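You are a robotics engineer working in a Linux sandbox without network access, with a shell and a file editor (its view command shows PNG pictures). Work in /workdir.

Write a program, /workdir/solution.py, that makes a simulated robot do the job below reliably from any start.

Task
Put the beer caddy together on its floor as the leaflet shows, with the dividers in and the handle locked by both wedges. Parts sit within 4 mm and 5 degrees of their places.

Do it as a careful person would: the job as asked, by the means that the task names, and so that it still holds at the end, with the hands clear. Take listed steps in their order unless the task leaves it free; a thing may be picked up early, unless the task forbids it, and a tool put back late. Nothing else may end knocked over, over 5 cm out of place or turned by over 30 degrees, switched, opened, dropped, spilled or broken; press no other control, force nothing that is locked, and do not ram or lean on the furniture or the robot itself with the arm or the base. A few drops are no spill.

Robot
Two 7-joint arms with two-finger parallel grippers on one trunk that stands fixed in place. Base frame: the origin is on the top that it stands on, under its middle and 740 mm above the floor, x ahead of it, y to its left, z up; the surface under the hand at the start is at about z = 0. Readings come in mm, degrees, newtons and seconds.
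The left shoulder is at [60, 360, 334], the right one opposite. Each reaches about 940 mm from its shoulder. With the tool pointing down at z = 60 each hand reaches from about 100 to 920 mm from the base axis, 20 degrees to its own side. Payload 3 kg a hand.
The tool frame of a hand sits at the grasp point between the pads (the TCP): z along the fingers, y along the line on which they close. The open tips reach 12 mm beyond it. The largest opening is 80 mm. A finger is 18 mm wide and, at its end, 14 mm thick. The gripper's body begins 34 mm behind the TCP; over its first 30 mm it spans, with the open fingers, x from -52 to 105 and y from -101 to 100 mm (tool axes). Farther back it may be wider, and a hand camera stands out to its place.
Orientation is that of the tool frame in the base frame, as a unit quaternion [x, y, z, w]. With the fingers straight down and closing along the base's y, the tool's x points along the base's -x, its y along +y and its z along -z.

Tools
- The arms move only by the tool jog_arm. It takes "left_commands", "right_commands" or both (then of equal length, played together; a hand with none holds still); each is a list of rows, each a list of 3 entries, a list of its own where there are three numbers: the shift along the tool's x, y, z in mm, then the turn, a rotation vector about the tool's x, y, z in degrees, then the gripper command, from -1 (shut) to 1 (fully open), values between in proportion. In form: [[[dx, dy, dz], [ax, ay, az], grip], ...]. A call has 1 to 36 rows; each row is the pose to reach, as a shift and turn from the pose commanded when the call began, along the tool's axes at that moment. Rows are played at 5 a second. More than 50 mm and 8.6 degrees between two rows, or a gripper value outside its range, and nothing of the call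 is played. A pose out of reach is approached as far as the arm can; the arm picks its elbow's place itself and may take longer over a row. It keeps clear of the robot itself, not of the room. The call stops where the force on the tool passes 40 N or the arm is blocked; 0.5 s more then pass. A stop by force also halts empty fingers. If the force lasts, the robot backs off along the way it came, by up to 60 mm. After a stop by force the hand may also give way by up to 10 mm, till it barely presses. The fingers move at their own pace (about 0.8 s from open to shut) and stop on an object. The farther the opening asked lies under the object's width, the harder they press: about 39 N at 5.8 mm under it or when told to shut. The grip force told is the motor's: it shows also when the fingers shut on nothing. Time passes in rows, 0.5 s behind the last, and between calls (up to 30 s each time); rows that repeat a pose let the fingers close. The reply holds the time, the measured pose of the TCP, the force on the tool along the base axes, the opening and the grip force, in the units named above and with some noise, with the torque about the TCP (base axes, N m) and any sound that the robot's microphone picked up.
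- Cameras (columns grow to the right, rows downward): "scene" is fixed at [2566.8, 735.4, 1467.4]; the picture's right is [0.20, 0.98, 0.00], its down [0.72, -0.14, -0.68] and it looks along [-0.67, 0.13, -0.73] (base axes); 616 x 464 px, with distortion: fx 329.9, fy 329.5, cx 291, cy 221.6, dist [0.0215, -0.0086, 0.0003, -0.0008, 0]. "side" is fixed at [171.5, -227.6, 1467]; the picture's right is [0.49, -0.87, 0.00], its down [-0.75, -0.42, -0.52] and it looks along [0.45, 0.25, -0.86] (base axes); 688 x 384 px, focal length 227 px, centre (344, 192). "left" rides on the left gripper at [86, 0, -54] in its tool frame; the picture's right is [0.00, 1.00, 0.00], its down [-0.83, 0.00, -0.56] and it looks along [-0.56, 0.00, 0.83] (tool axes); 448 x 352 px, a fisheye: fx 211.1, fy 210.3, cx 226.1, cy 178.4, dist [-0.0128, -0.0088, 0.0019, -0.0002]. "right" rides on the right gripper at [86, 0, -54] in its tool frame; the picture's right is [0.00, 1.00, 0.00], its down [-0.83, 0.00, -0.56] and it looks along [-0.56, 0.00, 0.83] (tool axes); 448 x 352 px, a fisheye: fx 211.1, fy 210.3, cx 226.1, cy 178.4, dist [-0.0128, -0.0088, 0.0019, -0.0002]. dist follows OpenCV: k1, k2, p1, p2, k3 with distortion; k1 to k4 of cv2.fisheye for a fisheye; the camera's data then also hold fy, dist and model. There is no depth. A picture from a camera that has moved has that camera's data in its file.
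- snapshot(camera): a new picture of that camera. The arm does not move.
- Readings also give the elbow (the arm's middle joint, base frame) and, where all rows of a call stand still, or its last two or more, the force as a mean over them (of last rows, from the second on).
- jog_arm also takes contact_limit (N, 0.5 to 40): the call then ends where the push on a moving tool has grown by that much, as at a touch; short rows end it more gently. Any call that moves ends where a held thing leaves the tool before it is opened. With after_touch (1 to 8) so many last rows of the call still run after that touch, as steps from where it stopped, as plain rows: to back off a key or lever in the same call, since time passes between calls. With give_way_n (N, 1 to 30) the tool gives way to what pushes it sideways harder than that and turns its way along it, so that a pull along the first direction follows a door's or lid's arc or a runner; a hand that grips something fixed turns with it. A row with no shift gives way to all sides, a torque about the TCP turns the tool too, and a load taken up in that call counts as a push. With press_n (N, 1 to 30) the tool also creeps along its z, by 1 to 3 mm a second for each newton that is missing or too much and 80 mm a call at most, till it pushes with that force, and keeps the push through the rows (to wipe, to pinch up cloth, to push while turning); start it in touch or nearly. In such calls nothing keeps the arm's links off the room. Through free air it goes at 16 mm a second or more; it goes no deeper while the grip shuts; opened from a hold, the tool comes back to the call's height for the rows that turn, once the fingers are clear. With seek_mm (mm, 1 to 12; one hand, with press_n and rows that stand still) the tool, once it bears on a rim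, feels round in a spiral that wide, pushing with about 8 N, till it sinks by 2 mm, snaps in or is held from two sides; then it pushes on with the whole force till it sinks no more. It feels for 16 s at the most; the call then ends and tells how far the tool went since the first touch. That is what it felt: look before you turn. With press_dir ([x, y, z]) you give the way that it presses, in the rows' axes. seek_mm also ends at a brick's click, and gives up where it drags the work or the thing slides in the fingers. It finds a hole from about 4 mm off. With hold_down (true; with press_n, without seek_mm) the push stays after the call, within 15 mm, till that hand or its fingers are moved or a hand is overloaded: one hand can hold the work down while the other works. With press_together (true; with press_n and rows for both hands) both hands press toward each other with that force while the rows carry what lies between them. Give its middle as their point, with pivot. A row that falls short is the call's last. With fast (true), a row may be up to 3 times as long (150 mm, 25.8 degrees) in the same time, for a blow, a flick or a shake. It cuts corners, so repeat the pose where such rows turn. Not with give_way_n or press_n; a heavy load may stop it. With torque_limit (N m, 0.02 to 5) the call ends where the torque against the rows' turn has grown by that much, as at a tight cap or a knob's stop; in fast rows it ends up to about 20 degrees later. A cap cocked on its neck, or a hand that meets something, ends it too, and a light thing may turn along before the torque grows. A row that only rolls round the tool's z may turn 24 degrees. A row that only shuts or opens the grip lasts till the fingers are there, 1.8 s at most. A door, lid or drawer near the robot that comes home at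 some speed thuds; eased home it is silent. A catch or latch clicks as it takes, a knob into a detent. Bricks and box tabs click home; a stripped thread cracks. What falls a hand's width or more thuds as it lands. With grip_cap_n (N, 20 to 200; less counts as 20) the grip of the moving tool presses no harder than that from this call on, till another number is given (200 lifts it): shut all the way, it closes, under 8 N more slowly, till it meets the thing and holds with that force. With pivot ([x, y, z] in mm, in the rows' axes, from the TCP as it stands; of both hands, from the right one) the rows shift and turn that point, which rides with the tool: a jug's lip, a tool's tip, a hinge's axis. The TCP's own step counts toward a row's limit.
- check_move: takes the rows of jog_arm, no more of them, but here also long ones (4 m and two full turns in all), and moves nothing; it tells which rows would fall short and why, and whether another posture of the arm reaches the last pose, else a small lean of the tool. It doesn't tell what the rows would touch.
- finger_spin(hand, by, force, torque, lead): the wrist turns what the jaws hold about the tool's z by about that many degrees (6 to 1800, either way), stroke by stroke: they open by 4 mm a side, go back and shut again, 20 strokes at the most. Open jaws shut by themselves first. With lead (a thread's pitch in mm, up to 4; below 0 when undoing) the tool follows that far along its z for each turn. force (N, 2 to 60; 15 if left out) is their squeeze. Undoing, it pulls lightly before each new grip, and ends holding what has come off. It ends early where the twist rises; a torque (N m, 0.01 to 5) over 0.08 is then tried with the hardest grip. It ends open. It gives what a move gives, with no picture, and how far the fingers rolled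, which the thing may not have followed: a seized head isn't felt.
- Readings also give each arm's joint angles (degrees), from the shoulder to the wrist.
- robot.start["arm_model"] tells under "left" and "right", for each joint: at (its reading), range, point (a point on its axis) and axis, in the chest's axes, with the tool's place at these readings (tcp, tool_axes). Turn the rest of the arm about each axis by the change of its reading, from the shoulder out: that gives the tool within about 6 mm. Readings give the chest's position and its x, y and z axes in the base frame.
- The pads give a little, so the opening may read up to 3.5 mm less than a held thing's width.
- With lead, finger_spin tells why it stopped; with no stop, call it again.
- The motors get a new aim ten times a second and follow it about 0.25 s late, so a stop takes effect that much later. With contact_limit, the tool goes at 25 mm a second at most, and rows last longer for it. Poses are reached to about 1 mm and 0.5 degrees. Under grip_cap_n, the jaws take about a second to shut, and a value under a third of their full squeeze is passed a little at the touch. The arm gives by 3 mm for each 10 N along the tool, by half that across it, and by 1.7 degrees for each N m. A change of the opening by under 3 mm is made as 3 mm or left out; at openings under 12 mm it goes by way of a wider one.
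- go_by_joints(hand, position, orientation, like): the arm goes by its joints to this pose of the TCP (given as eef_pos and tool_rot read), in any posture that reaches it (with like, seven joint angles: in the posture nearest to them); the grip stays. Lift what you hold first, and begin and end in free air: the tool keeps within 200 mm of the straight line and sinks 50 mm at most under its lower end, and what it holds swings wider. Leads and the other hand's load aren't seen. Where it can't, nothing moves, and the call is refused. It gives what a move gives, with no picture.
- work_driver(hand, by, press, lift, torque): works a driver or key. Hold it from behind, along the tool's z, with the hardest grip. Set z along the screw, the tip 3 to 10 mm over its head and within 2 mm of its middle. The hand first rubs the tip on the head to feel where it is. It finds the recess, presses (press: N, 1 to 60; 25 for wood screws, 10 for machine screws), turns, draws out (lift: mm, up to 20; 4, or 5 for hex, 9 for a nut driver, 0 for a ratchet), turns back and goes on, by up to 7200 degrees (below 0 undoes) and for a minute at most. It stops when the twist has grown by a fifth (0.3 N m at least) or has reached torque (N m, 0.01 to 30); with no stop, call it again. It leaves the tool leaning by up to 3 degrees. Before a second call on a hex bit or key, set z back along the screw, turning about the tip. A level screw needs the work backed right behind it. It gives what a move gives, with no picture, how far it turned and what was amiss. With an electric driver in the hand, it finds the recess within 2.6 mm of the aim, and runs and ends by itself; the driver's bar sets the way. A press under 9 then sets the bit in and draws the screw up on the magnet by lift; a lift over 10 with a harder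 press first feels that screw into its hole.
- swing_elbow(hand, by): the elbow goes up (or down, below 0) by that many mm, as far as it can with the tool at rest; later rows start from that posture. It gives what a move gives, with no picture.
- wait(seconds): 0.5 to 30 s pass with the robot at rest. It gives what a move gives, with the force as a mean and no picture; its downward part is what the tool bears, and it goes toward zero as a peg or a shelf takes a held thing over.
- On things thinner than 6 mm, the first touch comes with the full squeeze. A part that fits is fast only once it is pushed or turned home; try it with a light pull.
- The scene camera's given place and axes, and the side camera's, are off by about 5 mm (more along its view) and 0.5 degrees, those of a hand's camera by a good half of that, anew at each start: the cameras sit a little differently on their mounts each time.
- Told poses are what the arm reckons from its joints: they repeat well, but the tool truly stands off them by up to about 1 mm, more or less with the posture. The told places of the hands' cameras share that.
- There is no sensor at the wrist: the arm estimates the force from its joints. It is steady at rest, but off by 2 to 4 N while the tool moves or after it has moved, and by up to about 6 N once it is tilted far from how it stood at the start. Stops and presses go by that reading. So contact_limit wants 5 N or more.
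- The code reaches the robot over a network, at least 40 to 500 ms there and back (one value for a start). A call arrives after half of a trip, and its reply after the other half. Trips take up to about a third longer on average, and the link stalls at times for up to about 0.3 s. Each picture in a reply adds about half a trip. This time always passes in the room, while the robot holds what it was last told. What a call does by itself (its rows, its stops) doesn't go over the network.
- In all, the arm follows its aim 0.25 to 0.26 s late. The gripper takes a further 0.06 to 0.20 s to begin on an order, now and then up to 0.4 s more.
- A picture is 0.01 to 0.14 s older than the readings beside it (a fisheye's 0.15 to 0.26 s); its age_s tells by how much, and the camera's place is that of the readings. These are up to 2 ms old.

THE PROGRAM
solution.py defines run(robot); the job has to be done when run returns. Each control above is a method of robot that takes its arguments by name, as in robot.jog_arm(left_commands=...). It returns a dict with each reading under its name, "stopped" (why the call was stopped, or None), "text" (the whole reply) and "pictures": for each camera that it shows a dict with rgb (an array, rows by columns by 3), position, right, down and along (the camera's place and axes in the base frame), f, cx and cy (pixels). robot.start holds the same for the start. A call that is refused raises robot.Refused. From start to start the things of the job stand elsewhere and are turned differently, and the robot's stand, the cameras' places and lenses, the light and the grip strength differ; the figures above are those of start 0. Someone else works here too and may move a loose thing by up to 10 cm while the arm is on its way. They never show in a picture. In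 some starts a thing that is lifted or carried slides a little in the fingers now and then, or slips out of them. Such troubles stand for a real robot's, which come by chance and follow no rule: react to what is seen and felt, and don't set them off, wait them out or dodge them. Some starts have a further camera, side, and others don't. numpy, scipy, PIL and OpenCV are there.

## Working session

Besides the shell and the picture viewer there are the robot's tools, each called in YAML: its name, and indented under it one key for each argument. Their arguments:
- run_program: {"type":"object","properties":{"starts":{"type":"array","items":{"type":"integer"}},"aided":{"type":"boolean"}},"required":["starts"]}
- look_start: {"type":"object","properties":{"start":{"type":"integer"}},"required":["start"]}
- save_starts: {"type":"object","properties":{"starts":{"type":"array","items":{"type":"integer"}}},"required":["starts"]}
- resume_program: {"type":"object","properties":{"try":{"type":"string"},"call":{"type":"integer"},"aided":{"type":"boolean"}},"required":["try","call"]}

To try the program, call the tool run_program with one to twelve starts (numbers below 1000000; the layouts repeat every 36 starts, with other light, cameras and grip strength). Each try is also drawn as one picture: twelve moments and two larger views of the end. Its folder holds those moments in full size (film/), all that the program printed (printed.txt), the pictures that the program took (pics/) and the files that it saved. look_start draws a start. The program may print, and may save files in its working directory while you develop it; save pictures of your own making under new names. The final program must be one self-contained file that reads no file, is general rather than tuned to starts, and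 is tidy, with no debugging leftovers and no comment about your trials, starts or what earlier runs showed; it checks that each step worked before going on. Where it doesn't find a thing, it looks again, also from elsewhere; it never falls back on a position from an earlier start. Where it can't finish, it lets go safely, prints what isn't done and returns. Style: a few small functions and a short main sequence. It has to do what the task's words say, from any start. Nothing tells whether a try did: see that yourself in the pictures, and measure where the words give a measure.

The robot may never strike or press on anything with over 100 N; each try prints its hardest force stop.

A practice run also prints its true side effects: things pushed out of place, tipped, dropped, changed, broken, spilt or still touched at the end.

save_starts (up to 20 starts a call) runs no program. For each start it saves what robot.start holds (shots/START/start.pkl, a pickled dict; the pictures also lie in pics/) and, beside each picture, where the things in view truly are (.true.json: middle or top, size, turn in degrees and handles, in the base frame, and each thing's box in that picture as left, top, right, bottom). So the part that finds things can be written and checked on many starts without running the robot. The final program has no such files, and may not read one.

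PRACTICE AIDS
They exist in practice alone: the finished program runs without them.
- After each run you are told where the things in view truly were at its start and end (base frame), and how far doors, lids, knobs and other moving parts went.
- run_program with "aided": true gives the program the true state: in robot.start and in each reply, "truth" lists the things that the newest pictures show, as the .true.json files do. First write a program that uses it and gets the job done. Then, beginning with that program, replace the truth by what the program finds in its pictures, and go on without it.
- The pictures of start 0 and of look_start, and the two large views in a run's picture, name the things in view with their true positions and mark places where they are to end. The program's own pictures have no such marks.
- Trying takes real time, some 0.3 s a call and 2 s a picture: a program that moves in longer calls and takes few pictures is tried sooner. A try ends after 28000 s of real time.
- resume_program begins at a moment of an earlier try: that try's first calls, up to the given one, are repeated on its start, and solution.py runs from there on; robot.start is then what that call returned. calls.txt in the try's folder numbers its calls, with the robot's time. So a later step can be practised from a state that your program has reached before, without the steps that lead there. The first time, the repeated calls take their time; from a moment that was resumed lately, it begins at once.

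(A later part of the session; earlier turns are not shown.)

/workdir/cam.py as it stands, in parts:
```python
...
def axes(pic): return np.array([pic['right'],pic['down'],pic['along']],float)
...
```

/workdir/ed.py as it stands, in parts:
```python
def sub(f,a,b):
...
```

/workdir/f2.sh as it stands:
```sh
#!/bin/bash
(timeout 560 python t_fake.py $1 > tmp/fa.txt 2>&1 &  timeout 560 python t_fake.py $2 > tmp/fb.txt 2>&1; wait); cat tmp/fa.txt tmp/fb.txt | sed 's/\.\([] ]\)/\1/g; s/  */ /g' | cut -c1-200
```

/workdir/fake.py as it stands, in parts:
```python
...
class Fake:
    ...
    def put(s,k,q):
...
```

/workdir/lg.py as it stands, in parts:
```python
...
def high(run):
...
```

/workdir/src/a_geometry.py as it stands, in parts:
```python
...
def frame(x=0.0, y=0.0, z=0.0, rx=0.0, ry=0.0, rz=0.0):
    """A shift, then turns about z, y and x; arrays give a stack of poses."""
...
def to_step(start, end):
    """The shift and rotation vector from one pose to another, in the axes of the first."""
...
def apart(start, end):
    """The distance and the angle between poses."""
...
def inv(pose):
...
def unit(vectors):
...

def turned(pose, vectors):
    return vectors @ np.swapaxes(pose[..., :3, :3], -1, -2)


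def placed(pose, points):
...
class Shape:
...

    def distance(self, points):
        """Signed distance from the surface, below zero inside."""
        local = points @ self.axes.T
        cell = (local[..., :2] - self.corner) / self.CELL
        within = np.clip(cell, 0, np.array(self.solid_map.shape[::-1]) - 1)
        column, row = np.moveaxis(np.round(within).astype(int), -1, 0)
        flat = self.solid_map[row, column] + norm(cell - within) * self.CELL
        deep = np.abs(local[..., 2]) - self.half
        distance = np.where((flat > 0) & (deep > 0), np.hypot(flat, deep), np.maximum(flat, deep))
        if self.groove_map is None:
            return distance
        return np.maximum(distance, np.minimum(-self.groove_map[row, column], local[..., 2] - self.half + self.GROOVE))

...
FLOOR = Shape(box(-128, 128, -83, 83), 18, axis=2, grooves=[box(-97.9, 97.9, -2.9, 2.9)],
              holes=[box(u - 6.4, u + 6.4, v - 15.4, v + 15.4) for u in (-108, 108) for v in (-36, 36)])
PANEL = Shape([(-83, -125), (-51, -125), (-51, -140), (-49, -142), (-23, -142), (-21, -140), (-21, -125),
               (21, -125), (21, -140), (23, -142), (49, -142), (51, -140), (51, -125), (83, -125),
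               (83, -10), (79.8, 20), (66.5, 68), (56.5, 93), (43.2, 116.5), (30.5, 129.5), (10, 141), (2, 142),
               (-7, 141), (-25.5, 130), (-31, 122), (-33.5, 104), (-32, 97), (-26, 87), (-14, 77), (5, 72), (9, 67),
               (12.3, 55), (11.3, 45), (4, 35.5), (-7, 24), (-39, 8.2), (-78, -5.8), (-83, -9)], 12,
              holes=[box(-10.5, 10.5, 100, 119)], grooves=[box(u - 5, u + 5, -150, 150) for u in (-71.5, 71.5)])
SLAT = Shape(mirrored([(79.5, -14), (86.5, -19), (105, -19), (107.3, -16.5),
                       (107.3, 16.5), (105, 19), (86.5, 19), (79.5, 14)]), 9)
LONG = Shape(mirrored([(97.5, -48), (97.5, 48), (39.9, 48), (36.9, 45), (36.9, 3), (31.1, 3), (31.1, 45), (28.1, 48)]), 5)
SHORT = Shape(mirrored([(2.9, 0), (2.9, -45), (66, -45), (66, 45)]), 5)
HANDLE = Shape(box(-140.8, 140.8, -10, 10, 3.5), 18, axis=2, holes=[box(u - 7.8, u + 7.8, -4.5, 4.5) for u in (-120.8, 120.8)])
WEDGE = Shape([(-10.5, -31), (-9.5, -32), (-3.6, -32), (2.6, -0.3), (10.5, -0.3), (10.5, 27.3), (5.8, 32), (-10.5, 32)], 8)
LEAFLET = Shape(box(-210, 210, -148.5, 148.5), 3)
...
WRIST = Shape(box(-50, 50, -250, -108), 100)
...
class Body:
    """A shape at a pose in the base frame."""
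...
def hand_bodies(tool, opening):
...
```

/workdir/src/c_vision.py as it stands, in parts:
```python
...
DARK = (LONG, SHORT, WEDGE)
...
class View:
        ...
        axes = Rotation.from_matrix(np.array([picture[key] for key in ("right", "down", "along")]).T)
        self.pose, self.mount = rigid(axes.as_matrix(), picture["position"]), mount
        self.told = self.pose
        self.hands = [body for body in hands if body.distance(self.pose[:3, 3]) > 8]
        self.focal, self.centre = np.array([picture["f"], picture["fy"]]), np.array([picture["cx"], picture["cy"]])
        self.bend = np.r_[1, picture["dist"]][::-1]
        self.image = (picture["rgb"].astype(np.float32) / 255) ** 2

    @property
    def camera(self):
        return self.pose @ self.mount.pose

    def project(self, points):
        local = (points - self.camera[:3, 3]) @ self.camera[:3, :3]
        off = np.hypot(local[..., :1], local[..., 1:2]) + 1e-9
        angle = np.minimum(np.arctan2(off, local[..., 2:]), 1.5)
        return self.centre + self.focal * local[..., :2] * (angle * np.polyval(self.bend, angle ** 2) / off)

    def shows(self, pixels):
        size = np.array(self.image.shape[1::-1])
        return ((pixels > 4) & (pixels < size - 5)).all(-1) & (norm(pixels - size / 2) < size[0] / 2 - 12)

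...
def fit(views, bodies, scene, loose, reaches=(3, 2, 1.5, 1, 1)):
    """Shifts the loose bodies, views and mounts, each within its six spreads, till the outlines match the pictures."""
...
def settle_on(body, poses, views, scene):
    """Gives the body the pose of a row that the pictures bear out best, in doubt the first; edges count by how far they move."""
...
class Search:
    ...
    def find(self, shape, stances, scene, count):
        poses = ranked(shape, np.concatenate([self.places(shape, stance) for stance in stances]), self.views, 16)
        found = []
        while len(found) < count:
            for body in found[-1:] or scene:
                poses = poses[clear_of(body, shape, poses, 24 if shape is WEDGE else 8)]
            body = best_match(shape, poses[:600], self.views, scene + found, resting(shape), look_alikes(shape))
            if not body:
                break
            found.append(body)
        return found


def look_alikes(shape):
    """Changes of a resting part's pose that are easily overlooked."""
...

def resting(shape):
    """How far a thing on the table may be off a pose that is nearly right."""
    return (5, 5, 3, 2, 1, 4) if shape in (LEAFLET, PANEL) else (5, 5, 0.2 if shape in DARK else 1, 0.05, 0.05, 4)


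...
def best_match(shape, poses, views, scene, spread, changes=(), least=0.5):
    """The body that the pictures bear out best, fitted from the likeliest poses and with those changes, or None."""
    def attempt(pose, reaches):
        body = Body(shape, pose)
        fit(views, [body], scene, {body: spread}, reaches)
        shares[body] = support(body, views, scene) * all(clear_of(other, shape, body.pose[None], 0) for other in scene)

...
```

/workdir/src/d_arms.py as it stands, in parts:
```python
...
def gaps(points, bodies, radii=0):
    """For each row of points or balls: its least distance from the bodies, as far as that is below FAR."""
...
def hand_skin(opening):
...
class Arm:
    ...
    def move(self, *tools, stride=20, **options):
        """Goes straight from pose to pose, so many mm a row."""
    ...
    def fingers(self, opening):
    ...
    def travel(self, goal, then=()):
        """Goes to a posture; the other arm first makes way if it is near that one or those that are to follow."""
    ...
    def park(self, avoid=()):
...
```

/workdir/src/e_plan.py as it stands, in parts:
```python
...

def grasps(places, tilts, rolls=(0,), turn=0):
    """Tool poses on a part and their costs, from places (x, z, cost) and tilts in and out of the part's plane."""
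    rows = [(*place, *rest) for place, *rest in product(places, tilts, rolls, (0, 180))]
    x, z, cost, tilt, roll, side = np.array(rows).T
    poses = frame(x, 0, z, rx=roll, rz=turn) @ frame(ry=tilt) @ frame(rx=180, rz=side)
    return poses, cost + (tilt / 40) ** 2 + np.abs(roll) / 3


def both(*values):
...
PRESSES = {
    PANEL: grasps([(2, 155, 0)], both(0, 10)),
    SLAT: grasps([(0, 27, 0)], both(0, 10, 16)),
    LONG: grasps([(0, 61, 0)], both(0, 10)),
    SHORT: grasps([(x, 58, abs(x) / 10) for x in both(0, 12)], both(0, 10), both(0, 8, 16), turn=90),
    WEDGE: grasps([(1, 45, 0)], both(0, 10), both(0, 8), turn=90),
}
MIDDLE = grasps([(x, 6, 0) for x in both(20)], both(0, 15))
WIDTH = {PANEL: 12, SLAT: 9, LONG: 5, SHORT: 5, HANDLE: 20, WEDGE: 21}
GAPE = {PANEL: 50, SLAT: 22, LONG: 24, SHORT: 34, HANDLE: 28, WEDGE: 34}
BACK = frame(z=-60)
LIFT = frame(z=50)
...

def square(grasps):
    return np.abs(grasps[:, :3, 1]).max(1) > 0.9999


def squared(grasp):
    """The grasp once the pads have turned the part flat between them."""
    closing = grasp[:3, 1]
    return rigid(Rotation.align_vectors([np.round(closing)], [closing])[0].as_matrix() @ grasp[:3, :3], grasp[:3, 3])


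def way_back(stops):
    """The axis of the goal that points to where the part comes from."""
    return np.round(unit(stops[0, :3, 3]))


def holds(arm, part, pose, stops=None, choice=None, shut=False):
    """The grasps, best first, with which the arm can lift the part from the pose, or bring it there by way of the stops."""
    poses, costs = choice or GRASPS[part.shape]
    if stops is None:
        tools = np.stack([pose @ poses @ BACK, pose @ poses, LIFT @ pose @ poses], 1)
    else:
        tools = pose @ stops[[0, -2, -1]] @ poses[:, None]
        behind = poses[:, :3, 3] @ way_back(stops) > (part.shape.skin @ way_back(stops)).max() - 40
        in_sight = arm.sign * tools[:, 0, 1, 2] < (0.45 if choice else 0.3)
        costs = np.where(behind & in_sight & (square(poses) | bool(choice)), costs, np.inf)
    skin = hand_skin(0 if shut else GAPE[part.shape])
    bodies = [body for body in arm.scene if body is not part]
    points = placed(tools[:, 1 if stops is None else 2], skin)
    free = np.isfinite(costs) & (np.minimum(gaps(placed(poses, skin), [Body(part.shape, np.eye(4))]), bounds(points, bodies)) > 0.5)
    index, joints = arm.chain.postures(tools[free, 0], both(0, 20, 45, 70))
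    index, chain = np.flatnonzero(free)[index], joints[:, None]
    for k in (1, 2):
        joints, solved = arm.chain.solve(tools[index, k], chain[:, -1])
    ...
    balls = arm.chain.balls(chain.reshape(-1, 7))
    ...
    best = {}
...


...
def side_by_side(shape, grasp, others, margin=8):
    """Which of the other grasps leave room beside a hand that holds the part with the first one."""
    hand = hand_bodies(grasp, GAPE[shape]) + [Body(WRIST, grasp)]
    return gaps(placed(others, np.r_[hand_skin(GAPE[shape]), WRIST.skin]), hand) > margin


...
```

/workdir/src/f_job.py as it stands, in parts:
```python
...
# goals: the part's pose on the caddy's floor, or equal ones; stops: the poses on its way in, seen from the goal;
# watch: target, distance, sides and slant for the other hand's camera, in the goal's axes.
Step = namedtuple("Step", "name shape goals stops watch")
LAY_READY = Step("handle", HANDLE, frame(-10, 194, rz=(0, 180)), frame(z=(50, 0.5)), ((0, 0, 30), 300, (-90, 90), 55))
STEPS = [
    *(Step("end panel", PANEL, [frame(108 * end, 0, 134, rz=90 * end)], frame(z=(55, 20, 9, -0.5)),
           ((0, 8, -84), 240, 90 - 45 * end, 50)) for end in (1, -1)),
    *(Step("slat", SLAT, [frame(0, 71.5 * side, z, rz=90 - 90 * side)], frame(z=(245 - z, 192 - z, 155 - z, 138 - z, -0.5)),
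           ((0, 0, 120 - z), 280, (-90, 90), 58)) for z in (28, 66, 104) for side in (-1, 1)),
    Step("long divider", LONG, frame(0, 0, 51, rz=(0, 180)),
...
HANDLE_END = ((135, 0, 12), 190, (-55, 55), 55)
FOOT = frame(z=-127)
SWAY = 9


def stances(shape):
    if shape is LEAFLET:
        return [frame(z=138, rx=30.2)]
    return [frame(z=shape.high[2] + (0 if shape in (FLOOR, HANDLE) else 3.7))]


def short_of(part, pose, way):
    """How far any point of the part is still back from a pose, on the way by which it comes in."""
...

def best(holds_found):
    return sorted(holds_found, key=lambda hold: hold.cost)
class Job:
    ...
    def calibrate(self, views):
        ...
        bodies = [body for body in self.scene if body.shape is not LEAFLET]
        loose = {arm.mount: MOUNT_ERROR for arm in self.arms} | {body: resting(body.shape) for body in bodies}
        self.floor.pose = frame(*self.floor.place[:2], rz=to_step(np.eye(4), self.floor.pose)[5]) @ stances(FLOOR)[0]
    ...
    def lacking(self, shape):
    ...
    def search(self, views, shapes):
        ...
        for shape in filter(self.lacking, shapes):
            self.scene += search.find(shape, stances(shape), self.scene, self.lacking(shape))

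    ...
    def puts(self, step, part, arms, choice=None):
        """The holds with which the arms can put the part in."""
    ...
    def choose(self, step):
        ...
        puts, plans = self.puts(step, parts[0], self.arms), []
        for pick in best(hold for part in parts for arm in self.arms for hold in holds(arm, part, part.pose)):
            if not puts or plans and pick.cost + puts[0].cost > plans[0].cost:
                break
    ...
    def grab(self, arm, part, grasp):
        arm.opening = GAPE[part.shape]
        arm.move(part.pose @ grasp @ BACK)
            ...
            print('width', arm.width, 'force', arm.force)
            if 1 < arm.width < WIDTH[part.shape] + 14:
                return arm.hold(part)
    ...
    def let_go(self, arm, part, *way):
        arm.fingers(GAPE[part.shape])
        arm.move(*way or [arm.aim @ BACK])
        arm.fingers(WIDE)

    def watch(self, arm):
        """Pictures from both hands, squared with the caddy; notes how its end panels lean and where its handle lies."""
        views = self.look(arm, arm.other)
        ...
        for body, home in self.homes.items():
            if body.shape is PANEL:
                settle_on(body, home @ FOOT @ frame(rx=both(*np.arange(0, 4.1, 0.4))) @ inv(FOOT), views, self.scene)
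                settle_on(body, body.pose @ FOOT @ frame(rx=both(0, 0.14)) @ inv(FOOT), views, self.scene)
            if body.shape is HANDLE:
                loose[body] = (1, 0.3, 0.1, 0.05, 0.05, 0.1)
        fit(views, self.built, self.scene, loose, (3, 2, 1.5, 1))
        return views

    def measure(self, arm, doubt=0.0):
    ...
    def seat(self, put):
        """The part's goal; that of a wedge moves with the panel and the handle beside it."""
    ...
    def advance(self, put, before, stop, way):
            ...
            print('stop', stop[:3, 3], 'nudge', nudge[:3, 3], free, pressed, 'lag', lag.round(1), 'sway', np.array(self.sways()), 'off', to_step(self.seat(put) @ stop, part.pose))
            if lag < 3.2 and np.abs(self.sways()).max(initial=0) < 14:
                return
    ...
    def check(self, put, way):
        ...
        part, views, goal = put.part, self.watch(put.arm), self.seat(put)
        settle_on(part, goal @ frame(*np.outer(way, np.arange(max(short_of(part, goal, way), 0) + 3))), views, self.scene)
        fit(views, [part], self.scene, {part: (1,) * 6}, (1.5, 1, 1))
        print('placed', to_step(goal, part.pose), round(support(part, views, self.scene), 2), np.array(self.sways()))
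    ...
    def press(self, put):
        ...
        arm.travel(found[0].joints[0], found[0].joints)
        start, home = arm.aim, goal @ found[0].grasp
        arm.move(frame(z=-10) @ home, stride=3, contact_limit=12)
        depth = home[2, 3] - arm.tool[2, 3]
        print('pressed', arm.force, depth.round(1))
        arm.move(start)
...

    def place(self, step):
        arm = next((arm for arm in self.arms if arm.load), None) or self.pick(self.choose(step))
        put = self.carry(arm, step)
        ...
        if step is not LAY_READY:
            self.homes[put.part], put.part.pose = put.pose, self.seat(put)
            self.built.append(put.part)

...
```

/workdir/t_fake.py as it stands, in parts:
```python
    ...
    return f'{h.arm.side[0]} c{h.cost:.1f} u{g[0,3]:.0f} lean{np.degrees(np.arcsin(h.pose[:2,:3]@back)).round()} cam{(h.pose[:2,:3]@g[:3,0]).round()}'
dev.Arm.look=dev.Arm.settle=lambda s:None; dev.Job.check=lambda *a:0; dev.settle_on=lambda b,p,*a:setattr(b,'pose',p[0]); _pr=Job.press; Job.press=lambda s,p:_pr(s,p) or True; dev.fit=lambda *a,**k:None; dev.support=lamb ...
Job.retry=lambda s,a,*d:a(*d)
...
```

View /workdir/tmp/m.png

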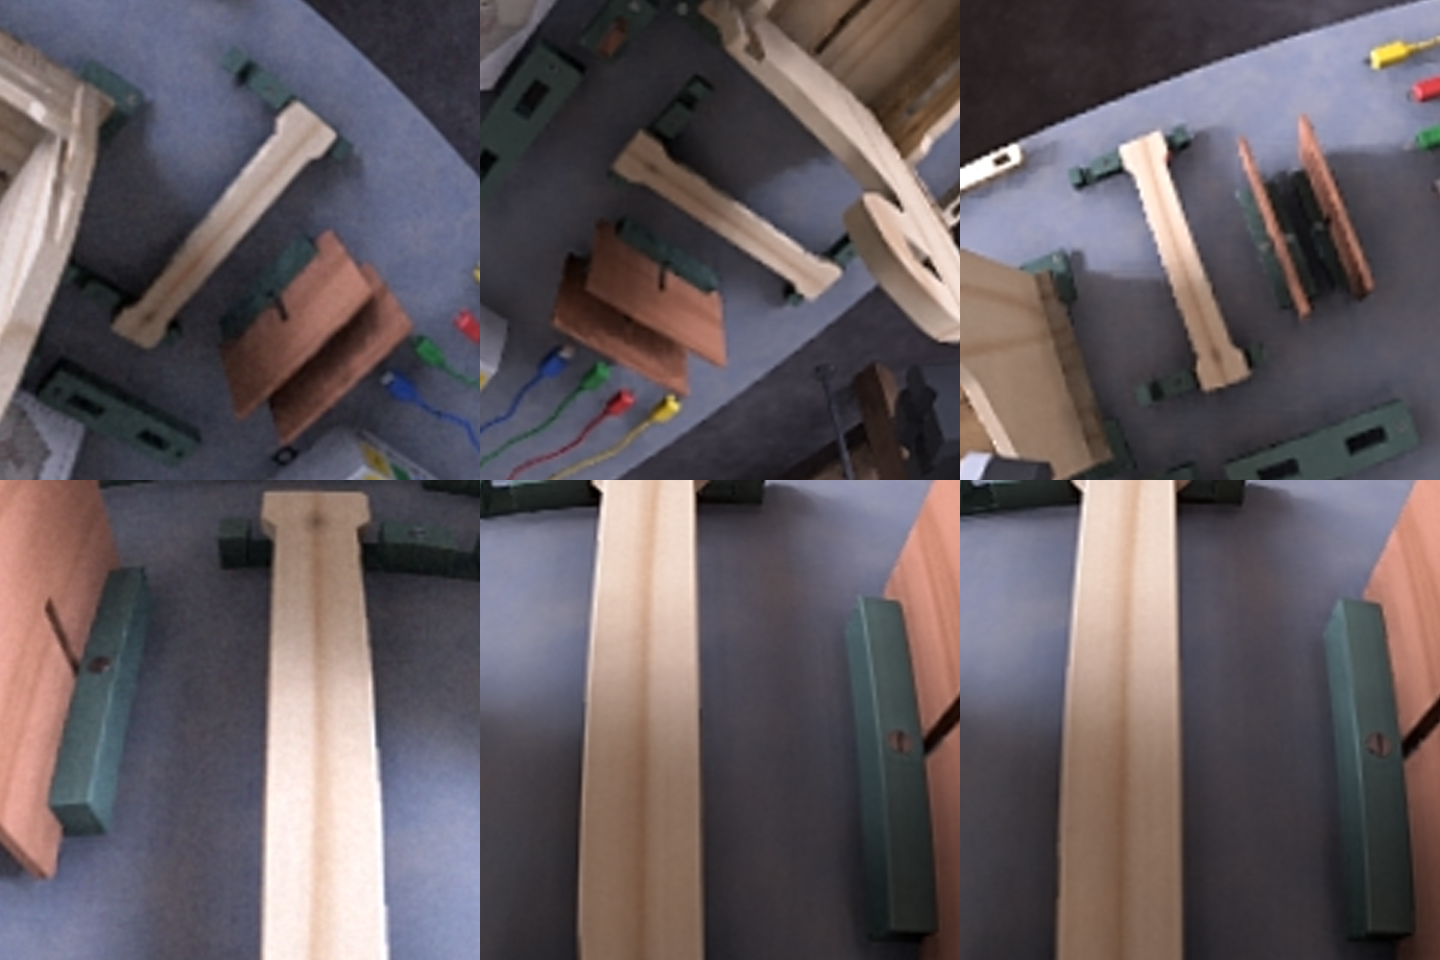

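```bash
cd /workdir && cp -r src tmp/src_ctx7 && cat ed.py && python - <<'E'
from ed import sub
# --- widths from the geometry, lying slats
sub('a','''def turned(pose, vectors):''','''def nearest_axis(vector):
    return np.trunc(vector / np.abs(vector).max())


def turned(pose, vectors):''')
sub('a','''    def distance(self, points):
        return self.shape.distance((points - self.place)''','''    @property
    def fallen(self):
        return abs(self.pose[2, 2]) < 0.7

    def distance(self, points):
        return self.shape.distance((points - self.place)''')
sub('e','''MIDDLE = grasps([(x, 6, 0) for x in both(20)], both(0, 15))
WIDTH = {PANEL: 12, SLAT: 9, LONG: 5, SHORT: 5, HANDLE: 20, WEDGE: 21}
GAPE = {PANEL: 50, SLAT: 22, LONG: 24, SHORT: 34, HANDLE: 28, WEDGE: 34}
''','''MIDDLE = grasps([(x, 6, 0) for x in both(20)], both(0, 15))
FALLEN = grasps([(x, z, z / 4 + abs(x) / 60) for x in both(0, 30, 60) for z in (5, 9.5)], both(0, 15, 30), stance=frame(rx=90))
SPARE = {PANEL: 38, SLAT: 13, LONG: 43, SHORT: 29, HANDLE: 8, WEDGE: 13}
''')
sub('e','def grasps(places, tilts, rolls=(0,), turn=0):','def grasps(places, tilts, rolls=(0,), turn=0, stance=frame()):')
sub('e','poses = frame(x, 0, z, rx=roll, rz=turn) @','poses = inv(stance) @ frame(x, 0, z, rx=roll, rz=turn) @')
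sub('e','''def square(grasps):''','''def width(shape, grasp):
    return np.abs(nearest_axis(grasp[:3, 1])) @ (shape.high - shape.low)


def gape(shape, grasp):
    """The opening with which the fingers come to a part and leave it."""
    return width(shape, grasp) + SPARE[shape]


def square(grasps):''')
sub('e','Rotation.align_vectors([np.round(closing)], [closing])','Rotation.align_vectors([nearest_axis(closing)], [closing])')
sub('e','return np.round(unit(stops[0, :3, 3]))','return nearest_axis(stops[0, :3, 3])')
sub('e','hand_skin(0 if shut else GAPE[part.shape])','hand_skin(0 if shut else gape(part.shape, poses[0]))')
sub('e','''    hand = hand_bodies(grasp, GAPE[shape]) + [Body(WRIST, grasp)]
    return gaps(placed(others, np.r_[hand_skin(GAPE[shape]), WRIST.skin]), hand) > margin''','''    hand = hand_bodies(grasp, gape(shape, grasp)) + [Body(WRIST, grasp)]
    return gaps(placed(others, np.r_[hand_skin(gape(shape, others[0])), WRIST.skin]), hand) > margin''')
sub('f','arm.opening = GAPE[part.shape]','arm.opening = gape(part.shape, grasp)')
sub('f','if 1 < arm.width < WIDTH[part.shape] + 14:','if 1 < arm.width < width(part.shape, grasp) + 14:')
sub('f','arm.fingers(GAPE[part.shape])','arm.fingers(gape(part.shape, inv(part.pose) @ arm.tool))')
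sub('c','''best_match(shape, poses[:600], self.views, scene + found, resting(shape), look_alikes(shape))''','''best_match(shape, poses[:600], self.views, scene + found, None, look_alikes(shape))''')
sub('c','''def resting(shape):
    """How far a thing on the table may be off a pose that is nearly right."""
    return (5, 5, 3, 2, 1, 4) if shape in (LEAFLET, PANEL) else (5, 5, 0.2 if shape in DARK else 1, 0.05, 0.05, 4)''','''def resting(body):
    """How far a thing on the table may be off a pose that is nearly right."""
    if body.shape in (LEAFLET, PANEL) or body.fallen:
        return 5, 5, 3, 2, 1, 4
    return 5, 5, 0.2 if body.shape in DARK else 1, 0.05, 0.05, 4''')
sub('c','fit(views, [body], scene, {body: spread}, reaches)','fit(views, [body], scene, {body: resting(body) if spread is None else spread}, reaches)')
sub('f','{body: resting(body.shape) for body in bodies}','{body: resting(body) for body in bodies}')
sub('f','''def stances(shape):
    if shape is LEAFLET:
        return [frame(z=138, rx=30.2)]
    return [frame(z=shape.high[2] + (0 if shape in (FLOOR, HANDLE) else 3.7))]''','''def stances(shape, fallen=False):
    """How a thing stands on the table or in its rack; a slat that has fallen may lie flat on either."""
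    if shape is LEAFLET:
        return [frame(z=138, rx=30.2)]
    flat = frame(z=(4.5, 13, 21), rx=90) if fallen and shape is SLAT else []
    return [frame(z=shape.high[2] + (0 if shape in (FLOOR, HANDLE) else 3.7)), *flat]''')
sub('f','search.find(shape, stances(shape), self.scene, self.lacking(shape))','search.find(shape, stances(shape, self.left.failures), self.scene, self.lacking(shape))')
# --- per-step slack
sub('f','''# watch: target, distance, sides and slant for the other hand's camera, in the goal's axes.
Step = namedtuple("Step", "name shape goals stops watch")''','''# watch: target, distance, sides and slant for the other hand's camera, in the goal's axes.
Step = namedtuple("Step", "name shape goals stops watch")''')
sub('f','frame(z=(55, 20, 9, -0.5))','frame(z=(55, 23, 7, -0.5))')
sub('f','''FOOT = frame(z=-127)
''','''CAUGHT = {PANEL: 6, SLAT: 5, LONG: 3.2, SHORT: 5, HANDLE: 6, WEDGE: 4}
LEANS = {PANEL: (frame(z=-127), 4), LONG: (frame(z=-48), 13)}
''')
sub('f','if lag < 3.2 and','if lag < CAUGHT[part.shape] and')
# --- leaning
sub('f','''def best(holds_found):''','''def settle_lean(body, upright, views, scene):
    """Finds out how a board leans that stands loosely on its foot."""
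    body.pose = upright
    if body.shape in LEANS:
        foot, most = LEANS[body.shape]
        for angles in (np.linspace(0, most, 11), (0, most / 30)):
            settle_on(body, body.pose @ foot @ frame(rx=both(*angles)) @ inv(foot), views, scene)


def best(holds_found):''')
sub('f','''            if body.shape is PANEL:
                settle_on(body, home @ FOOT @ frame(rx=both(*np.arange(0, 4.1, 0.4))) @ inv(FOOT), views, self.scene)
                settle_on(body, body.pose @ FOOT @ frame(rx=both(0, 0.14)) @ inv(FOOT), views, self.scene)
            if body.shape is HANDLE:
                loose[body] = (1, 0.3, 0.1, 0.05, 0.05, 0.1)
''','''            if body.shape is HANDLE:
                loose[body] = (1, 0.3, 0.1, 0.05, 0.05, 0.1)
            else:
                settle_lean(body, home, views, self.scene)
''')
sub('f','notes how its end panels lean and','notes how its boards lean and')
sub('f','''        settle_on(part, goal @ frame(*np.outer(way, np.arange(max(short_of(part, goal, way), 0) + 3))), views, self.scene)
''','''        rises = frame(*np.outer(way, np.arange(max(short_of(part, goal, way), 0) + 3)))
        settle_lean(part, goal, views, self.scene)
        settle_on(part, part.pose @ rises, views, self.scene)
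''')
E
grep -n "GAPE\|WIDTH\|FOOT\|resting(" src/*.py; grep -n "lag\|placed\|== step" runs/019_start{16,17,19}/printed.txt | grep -A6 "step 8 " | cut -d: -f3- | cut -c1-150 | sed 's/  */ /g' | head -30
```

```text
def sub(f,a,b):
    f='/workdir/src/'+{'a':'a_geometry','b':'b_kinematics','c':'c_vision','d':'d_arms','e':'e_plan','f':'f_job','x':'x_dev'}.get(f,f)+'.py'
    s=open(f).read(); assert s.count(a)==1,(f,a,s.count(a)); open(f,'w').write(s.replace(a,b))
src/c_vision.py:255:def resting(body):
src/c_vision.py:280:        fit(views, [body], scene, {body: resting(body) if spread is None else spread}, reaches)
src/f_job.py:91:        loose = {arm.mount: MOUNT_ERROR for arm in self.arms} | {body: resting(body) for body in bodies}
== step 8 long divider call 488 clock 861.9 cpu 243
stop [ 0.0 0.0 130.0] nudge [0.0 0.0 0.0] True [-1.4 0.9 -0.9] lag 0.9 sway [3.3 0.6] off [-0.5 -0.5 0.1 -0.0 -0.5 0.1]
stop [ 0.0 0.0 14.0] nudge [0.0 0.0 0.0] True [-0.5 1.7 -0.4] lag 2.2 sway [2.7 0.0] off [ 0.3 0.2 1.7 -0.1 -0.3 0.0]
stop [2.0 0.0 5.5] nudge [0.0 0.0 0.0] True [0.5 0.1 0.5] lag 3.8 sway [2.2 0.0] off [ 0.5 -0.4 3.1 -0.0 -0.4 0.0]
stop [2.0 0.0 5.5] nudge [0.0 0.0 0.0] True [-2.2 -0.3 4.2] lag 4.8 sway [1.7 0.0] off [ 0.5 -0.4 3.7 -0.1 -0.6 -0.1]
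stop [2.0 0.0 5.5] nudge [0.0 0.5 0.0] True [-2.0 1.9 6.6] lag 3.9 sway [1.1 0.0] off [-0.2 -0.9 2.7 -0.0 0.7 0.0]
stop [2.0 0.0 5.5] nudge [ 0.0 -0.5 0.0] True [-2.8 1.5 3.8] lag 4.8 sway [0.6 0.0] off [-0.2 -0.7 1.6 0.1 1.9 0.0]
--
== step 8 long divider call 484 clock 1044.8 cpu 241
stop [ 0.0 0.0 130.0] nudge [0.0 0.0 0.0] True [-0.6 0.7 1.0] lag 0.6 sway [-1.1 -0.6] off [-0.0 -0.1 0.4 -0.1 0.1 -0.1]
stop [ 0.0 0.0 14.0] nudge [0.0 0.0 0.0] True [-0.9 1.3 0.7] lag 3.1 sway [-1.7 -1.7] off [-0.2 -0.1 2.4 -0.1 -0.4 -0.1]
stop [2.0 0.0 5.5] nudge [0.0 0.0 0.0] True [-1.8 2.1 2.6] lag 4.8 sway [-1.7 -1.7] off [ 0.0 -0.5 3.2 -0.0 -0.9 0.1]
stop [2.0 0.0 5.5] nudge [0.0 0.0 0.0] True [-2.5 1.1 6.6] lag 4.4 sway [-1.7 -1.7] off [ 0.0 -0.9 3.7 -0.0 -0.4 0.1]
stop [2.0 0.0 5.5] nudge [0.0 0.5 0.0] True [-3.2 1.0 7.1] lag 4.9 sway [-1.7 -1.7] off [-0.0 -0.5 3.4 -0.1 -0.9 0.0]
stop [2.0 0.0 5.5] nudge [ 0.0 -0.5 0.0] False [-0.6 2.1 3.2] lag 4.7 sway [-1.7 -1.7] off [-0.4 -1.0 3.5 -0.0 -0.7 0.1]
--
== step 8 long divider call 482 clock 837.1 cpu 228
stop [ 0.0 0.0 130.0] nudge [0.0 0.0 0.0] True [0.9 0.7 1.6] lag 0.7 sway [8.3 0.6] off [ 0.3 -0.4 0.6 0.1 -0.1 0.1]
stop [ 0.0 0.0 14.0] nudge [0.0 0.0 0.0] True [-0.4 1.6 2.1] lag 1.5 sway [8.3 0.0] off [ 0.4 -0.2 0.7 0.1 0.5 0.2]
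stop [2.0 0.0 5.5] nudge [0.0 0.0 0.0] True [1.0 0.7 1.8] lag 1.0 sway [8.3 0.0] off [-0.2 -0.0 -0.1 -0.0 -0.7 0.2]
stop [ 0.0 0.0 -0.5] nudge [0.0 0.0 0.0] False [-1.3 0.6 2.2] lag 1.2 sway [8.3 0.0] off [-0.0 0.0 0.8 0.2 0.2 -0.0]
placed [-0.5 -0.1 0.0 0.0 0.3 -0.1] 0.74 [7.7 0.0]
== step 9 short divider call 556 clock 1004.8 cpu 293
```

```bash
cd /workdir && grep -h "^pressed" runs/01[5-9]*/printed.txt | awk '{printf "%s ", $NF}'; echo; python - <<'E'
from ed import sub
sub('e','''    PANEL: grasps([(2, 155, 0)], both(0, 10)),
    SLAT: grasps([(0, 27, 0)], both(0, 10, 16)),
    LONG: grasps([(0, 61, 0)], both(0, 10)),
    SHORT: grasps([(x, 58, abs(x) / 10) for x in both(0, 12)], both(0, 10), both(0, 8, 16), turn=90),
    WEDGE: grasps([(1, 45, 0)], both(0, 10), both(0, 8), turn=90),''','''    PANEL: grasps([(2, 159, 0)], both(0, 10)),
    SLAT: grasps([(x, 31, abs(x) / 10) for x in both(0, 25)], both(0, 10, 16)),
    LONG: grasps([(x, 65, abs(x) / 10) for x in both(0, 9, 18)], both(0, 4, 8, 12)),
    SHORT: grasps([(x, 62, abs(x) / 10) for x in both(0, 12)], both(0, 10), both(0, 8, 16), turn=90),
    WEDGE: grasps([(1, 49, 0)], both(0, 10), both(0, 8), turn=90),''')
sub('f','''        start, home = arm.aim, goal @ found[0].grasp
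        arm.move(frame(z=-10) @ home, stride=3, contact_limit=12)
        depth = home[2, 3] - arm.tool[2, 3]
''','''        start, over = arm.aim, goal @ found[0].grasp
        arm.move(frame(z=-14) @ over, stride=3, contact_limit=12)
        depth = over[2, 3] - arm.tool[2, 3] - Body(part.shape, goal).distance(placed(over, hand_skin(0))).min()
''')
sub('f','''        for pick in best(hold for part in parts for arm in self.arms for hold in holds(arm, part, part.pose)):
''','''        picks = (holds(arm, part, part.pose, choice=FALLEN if part.fallen else None) for part, arm in product(parts, self.arms))
        for pick in best(sum(picks, [])):
''')
sub('f','''    def place(self, step):
        arm =''','''    def right_divider(self):
        """Sets the long divider upright if it has come to lean in its groove."""
        step = next(step for step in STEPS if step.shape is LONG)
        for divider in [body for body in self.built if body.shape is LONG] * 4:
            if apart(self.homes[divider], divider.pose)[1] < 2.5:
                return
            for hold in self.puts(step, divider, [arm for arm in self.arms if not arm.load])[:1]:
                arm, way = hold.arm, hold.pose @ step.stops[:2] @ hold.grasp
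                print('righting', to_step(self.homes[divider], divider.pose))
                arm.other.park(hold.joints)
                arm.travel(hold.joints[0], hold.joints)
                arm.move(*way)
                divider.pose = hold.pose
                self.grab(arm, divider, hold.grasp)
                self.let_go(arm, divider, *way[::-1])
                self.watch(arm)

    def place(self, step):
        self.right_divider()
        arm =''')
sub('f','''            self.homes[put.part], put.part.pose = put.pose, self.seat(put)
            self.built.append(put.part)''','''            self.homes[put.part] = put.pose
            self.built.append(put.part)''')
sub('f','''        arm.move(*way or [arm.aim @ BACK])
''','''        way = way or [arm.aim @ BACK]
        arm.move(way[0], stride=8)
        arm.move(*way)
''')
E
sed -i 's/^dev.Arm.look=dev.Arm.settle=lambda s:None; dev.Job.check=lambda \*a:0;/dev.Arm.look=dev.Arm.settle=lambda s:None; dev.Job.check=lambda s,p,w:setattr(p.part,"pose",s.seat(p)) or 0;/' t_fake.py; cat dev.py build.py
```

```text
-0.1] -0.2] -0.0] -0.2 0.0 -0.5 -0.3 
import glob,pickle,time,sys
for f in sorted(glob.glob('/workdir/src/[a-w]_*.py')): exec(compile(open(f).read(),f,'exec'))
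from mont import mont
np.set_printoptions(suppress=True,precision=2,linewidth=190)
NAMES={'end panel':PANEL,'side slat':SLAT,'short divider':SHORT,'walnut wedge':WEDGE,'long divider':LONG,'handle bar':HANDLE,'caddy floor':FLOOR,'caddy leaflet':LEAFLET}
SN={v:k.split()[-1] if 'divider' not in k else k.split()[0] for k,v in NAMES.items()}
def true_bodies(truth):
    out=[]
    for t in truth:
        sh=NAMES[t['name']]; yaw=t['yaw']
        if sh is PANEL: yaw-=90
        if sh in(FLOOR,LEAFLET): yaw-=180
        out.append(Body(sh,frame(*t['centre'],rz=yaw)@(frame(y=24,z=4,rx=30.4) if sh is LEAFLET else np.eye(4))))
    return out
def survey(s):
    d=pickle.load(open(f'/workdir/runs/008_start{s}/survey.pkl','rb'))
    M={'left':Mount(),'right':Mount()}
    V=[View(v['pic'],M[v['side']],hand_bodies(v['tool'],80)) for v in d['views']]
    for v,w in zip(V,d['views']): v.side=w['side']; v.tool=w['tool']
    return V,M,true_bodies(d['truth'])
def overlay(view,bodies,scene,k=3,crop=None,meas=True,gain=1):
    im=cv2.resize((np.sqrt(view.image[...,::-1])*255*gain).clip(0,255).astype(np.uint8),None,fx=k,fy=k,interpolation=cv2.INTER_CUBIC)
    P=lambda p:tuple(np.round(((p+.5)*k-.5)*16).astype(int))
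    for b in bodies:
        i=view.edges(b,scene)
        if not len(i): continue
        pts,_,off,sh=view.measure(b,i,1)
        px,ac=view.crossings(pts,turned(b.pose,b.shape.along[i]))
        for p,a,o,s in zip(px,ac,off,sh):
            t=a[::-1]*(1,-1)*1.3
            cv2.line(im,P(p-t),P(p+t),(0,255,0) if abs(o)<.5 and s>.03 else (255,128,0) if s<=.03 else (0,0,255),1,cv2.LINE_AA,4)
    if crop: im=im[crop[1]*k:crop[3]*k,crop[0]*k:crop[2]*k]
    return im
import sys,glob,pickle
first,last=int(sys.argv[1]),int(sys.argv[2]); res=None
if len(sys.argv)>3:
    m=pickle.load(open(f'runs/{sys.argv[3]}/log.pkl','rb'))['marks'][first]; res=pickle.dumps(m[1]); print('resume at own call',m[0])
s=''.join(open(f).read() for f in sorted(glob.glob('src/[a-w]_*.py')))+open('src/x_dev.py').read()+f'FIRST,LAST,RESUME={first},{last},{res!r}\n'
compile(s,'solution.py','exec'); open('solution.py','w').write(s)
```

```bash
cd /workdir && python - <<'E'
from ed import sub
sub('f','''        way = way or [arm.aim @ BACK]
        arm.move(way[0], stride=8)
        arm.move(*way)
''','''        arm.move(*way or [arm.aim @ BACK], stride=12)
''')
sub('f','''        print('pressed', arm.force, depth.round(1))
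''','''        part.pose = frame(z=-depth) @ goal
        print('pressed', arm.force, depth.round(1))
''')
E
./f2.sh 18 16
```

```text
===== 18
-1 handle pick [ 553 -117] r c4.2 u20 lean[0 0] cam[ 1 -0] | eye 300 az70 sl55 | put r c0.4 u-20 lean[ 0 -0] cam[ 1 -0] | 7s robot 31
0 end panel pick [ 850 -400] r c0.9 u8 lean[-10 -0] cam[-1 0] | eye 240 az135 sl65 | put r c0.4 u8 lean[ -0 -10] cam[-0 -1] | 1s robot 62
1 end panelTraceback (most recent call last):
 File "/workdir/t_fake.py", line 39, in <module>
 try: J.mount(st)
 ~~~~~~~^^^^
 File "/workdir/src/f_job.py", line 425, in mount
 self.retry(self.place, step)
 ~~~~~~~~~~^^^^^^^^^^^^^^^^^^
 File "/workdir/t_fake.py", line 7, in <lambda>
 Job.retry=lambda s,a,*d:a(*d)
 ~^^^^
 File "/workdir/src/f_job.py", line 356, in place
 arm = next((arm for arm in self.arms if arm.load), None) or self.pick(self.choose(step))
 ~~~~~~~~~~~^^^^^^
 File "/workdir/src/f_job.py", line 153, in choose
 costs = [cost for cost, _ in next_grasps(pick.arm, squared(pick.grasp), puts)]
 ~~~~~~~~~~~^^^^^^^^^^^^^^^^^^^^^^^^^^^^^^^^^^^^^
 File "/workdir/src/e_plan.py", line 123, in next_grasps
 found += [(put.cost + 6, other) for other in poses[side_by_side(shape, wanted, poses)]]
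 ~~~~~~~~~~~~^^^^^^^^^^^^^^^^^^^^^^
 File "/workdir/src/e_plan.py", line 104, in side_by_side
 return gaps(placed(others, np.r_[hand_skin(gape(shape, others[0])), WRIST.skin]), hand) > margin
 ~~~~~~^^^
IndexError: index 0 is out of bounds for axis 0 with size 0
===== 16
-1 handle pick [779 29] r c7.0 u105 lean[0 0] cam[ 1 -0] | eye 300 az90 sl55 | put r c0.4 u105 lean[-0 0] cam[-1 0] | 7s robot 36
0 end panelTraceback (most recent call last):
 File "/workdir/t_fake.py", line 39, in <module>
 try: J.mount(st)
 ~~~~~~~^^^^
 File "/workdir/src/f_job.py", line 425, in mount
 self.retry(self.place, step)
 ~~~~~~~~~~^^^^^^^^^^^^^^^^^^
 File "/workdir/t_fake.py", line 7, in <lambda>
 Job.retry=lambda s,a,*d:a(*d)
 ~^^^^
 File "/workdir/src/f_job.py", line 356, in place
 arm = next((arm for arm in self.arms if arm.load), None) or self.pick(self.choose(step))
 ~~~~~~~~~~~^^^^^^
 File "/workdir/src/f_job.py", line 153, in choose
 costs = [cost for cost, _ in next_grasps(pick.arm, squared(pick.grasp), puts)]
 ~~~~~~~~~~~^^^^^^^^^^^^^^^^^^^^^^^^^^^^^^^^^^^^^
 File "/workdir/src/e_plan.py", line 123, in next_grasps
 found += [(put.cost + 6, other) for other in poses[side_by_side(shape, wanted, poses)]]
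 ~~~~~~~~~~~~^^^^^^^^^^^^^^^^^^^^^^
 File "/workdir/src/e_plan.py", line 104, in side_by_side
 return gaps(placed(others, np.r_[hand_skin(gape(shape, others[0])), WRIST.skin]), hand) > margin
 ~~~~~~^^^
IndexError: index 0 is out of bounds for axis 0 with size 0
```

```bash
cd /workdir && python - <<'E'
from ed import sub
sub('e','hand_skin(gape(shape, others[0]))','hand_skin(gape(shape, grasp))')
E
./f2.sh 18 16
```

```text
===== 18
-1 handle pick [ 553 -117] r c4.2 u20 lean[0 0] cam[ 1 -0] | eye 300 az70 sl55 | put r c0.4 u-20 lean[ 0 -0] cam[ 1 -0] | 5s robot 31
0 end panel pick [ 850 -400] r c0.9 u8 lean[-10 -0] cam[-1 0] | eye 240 az135 sl65 | put r c0.4 u8 lean[ -0 -10] cam[-0 -1] | 1s robot 62
1 end panel pick [ 270 -400] r c1.8 u8 lean[20 -0] cam[-1 0] | eye 288 az65 sl50 | put r c0.5 u8 lean[ 0 -20] cam[-0 1] | 1s robot 94
2 slat pick [ 338 -210] r c4.2 u0 lean[ 0 16] cam[ 0 -1] | eye 336 az70 sl58 | put r c1.4 u-0 lean[16 -0] cam[-1 0] | 16s robot 138
3 slat pick [ 376 -210] r c5.0 u-64 lean[ 0 16] cam[ 0 -1] | eye 240 az135 sl88 | eye 336 az-90 sl58 | put l c0.6 u-29 lean[0 0] cam[ 1 -0] | 12s robot 199
4 slat pick [ 744 -210] r c7.0 u-64 lean[-0 -0] cam[-0 1] | eye 336 az70 sl58 | put r c1.7 u-64 lean[ 0 -0] cam[ 1 -0] | 12s robot 248
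5 slat pick [ 782 -210] r c5.7 u-64 lean[ 0 16] cam[ 0 -1] | eye 240 az20 sl91 | eye 336 az-90 sl58 | put l c0.9 u0 lean[-16 -0] cam[ 1 -0] | 9s robot 311
6 slat pick [ 271 -195] l c8.4 u-95 lean[-1 16] cam[-0 1] | eye 240 az-135 sl88 | eye 336 az70 sl58 | put r c0.9 u0 lean[16 0] cam[-1 -0] | 8s robot 370
7 slat pick [ 820 -210] r c8.0 u-64 lean[-8 16] cam[-0 -1] | eye 240 az135 sl88 | eye 336 az-90 sl58 | put l c0.4 u0 lean[8 0] cam[-1 0] | 7s robot 431
8 long divider pick [ 225 -220] l c9.9 u-52 lean[ 0 -8] cam[ 0 -1] | eye 270 az-90 sl60 | put l c4.8 u-52 lean[ 8 -0] cam[1 0] | 23s robot 473
9 short divider pick [ 875 -230] r c4.9 u55 lean[ -6 -20] cam[ 0 -1] | eye 280 az110 sl50 | put r c0.6 u-55 lean[ -0 -20] cam[-0 -1] | 7s robot 512
10 short divider pick [ 921 -230] r c16.1 u55 lean[-23 -34] cam[ 0 -1] | eye 240 az38 sl70 | eye 280 az-50 sl50 | put l c0.6 u-55 lean[-0 20] cam[-0 1] | 5s robot 566
11 handle pick [550 -71] l c8.4 u105 lean[-0 -0] cam[-1 0] | eye 300 az-100 sl65 | put l c2.0 u-105 lean[ 0 -0] cam[ 1 -0] | eye 240 az-120 sl65 | eye 190 az125 sl55 | eye 190 az-55 sl55 | 5s robot 61
12 wedge pick [ 730 -385] r c1.5 u0 lean[ -0 -12] cam[0 1] | eye 228 az120 sl80 | put r c0.4 u0 lean[ 0 12] cam[-0 -1] | eye 228 az125 sl70 | eye 190 az-55 sl55 | 3s robot 666
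13 wedge pick [ 390 -385] r c1.8 u0 lean[-0 -4] cam[0 1] | eye 228 az80 sl80 | put r c0.3 u0 lean[-0 4] cam[ 0 -1] | eye 190 az125 sl55 | eye 190 az-55 sl55 | 2s robot 719
===== 16
-1 handle pick [779 29] r c7.0 u105 lean[0 0] cam[ 1 -0] | eye 300 az90 sl55 | put r c0.4 u105 lean[-0 0] cam[-1 0] | 5s robot 36
0 end panel pick [ 850 -300] r c0.9 u8 lean[-10 -0] cam[-1 0] | eye 288 az115 sl50 | put r c0.4 u8 lean[ -0 -10] cam[-0 -1] | 1s robot 64
1 end panel pick [ 270 -300] l c0.7 u8 lean[-0 -0] cam[-1 0] | noroute eye 360 az-35 sl65 | put l c0.3 u8 lean[-0 0] cam[-0 1] | 6s robot 96
2 slat pick [ 338 -110] r c3.9 u0 lean[ 0 16] cam[ 0 -1] | eye 336 az70 sl58 | put r c1.5 u-0 lean[16 -0] cam[-1 0] | 18s robot 139
3 slat pick [ 376 -110] r c5.0 u-64 lean[0 8] cam[ 0 -1] | eye 240 az102 sl54 | eye 336 az-90 sl58 | put l c0.7 u-29 lean[0 0] cam[ 1 -0] | 14s robot 195
4 slat pick [ 744 -110] l c5.3 u-64 lean[-0 8] cam[-0 1] | eye 240 az-102 sl54 | eye 336 az90 sl58 | put r c0.9 u0 lean[16 0] cam[-1 -0] | 11s robot 250
5 slat pick [ 820 -110] r c8.7 u95 lean[ 0 -35] cam[ 0 -1] | eye 240 az135 sl91 | eye 336 az-90 sl58 | put l c0.9 u0 lean[-16 -0] cam[ 1 -0] | 9s robot 316
6 slat pick [ 782 -110] l c7.4 u-64 lean[-0 35] cam[ 0 -1] | eye 240 az-135 sl90 | eye 336 az90 sl58 | put r c0.8 u0 lean[-16 0] cam[1 0] | 9s robot 380
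7 slat pick [ 300 -110] r c8.2 u-95 lean[-0 35] cam[ 0 -1] | eye 240 az135 sl90 | eye 336 az-90 sl58 | put l c0.4 u0 lean[8 0] cam[-1 0] | 7s robot 436
8 long divider pick [ 225 -120] l c5.8 u0 lean[ -0 -12] cam[-0 1] | eye 270 az-90 sl60 | put l c2.5 u0 lean[12 0] cam[-1 -0] | 19s robot 473
9 short divider pick [ 875 -130] r c6.7 u55 lean[-11 -28] cam[ 0 -1] | eye 280 az130 sl50 | put r c0.8 u-55 lean[ -0 -28] cam[-0 -1] | 6s robot 511
10 short divider pick [ 921 -130] r c18.7 u55 lean[-27 -34] cam[-0 1] | eye 240 az38 sl70 | eye 280 az-50 sl50 | put l c0.6 u-55 lean[-0 20] cam[-0 1] | 5s robot 569
11 handle pick [550 29] l c8.9 u-129 lean[-0 -0] cam[ 1 -0] | eye 240 az-40 sl65 | put l c2.0 u-129 lean[0 0] cam[1 0] | eye 200 az-100 sl65 | eye 190 az125 sl55 | eye 190 az-55 sl55 | 4s robot 618
12 wedge pick [ 390 -285] l c1.0 u0 lean[-0 -8] cam[0 1] | eye 285 az-120 sl65 | put l c0.3 u0 lean[-0 -8] cam[0 1] | eye 190 az125 sl55 | eye 190 az-55 sl55 | 4s robot 665
13 wedge pick [ 730 -285] r c1.7 u0 lean[-0 -8] cam[0 1] | eye 285 az80 sl65 | put r c0.5 u-0 lean[ 0 -8] cam[-0 1] | eye 190 az125 sl55 | eye 190 az-55 sl55 | 2s robot 718
```

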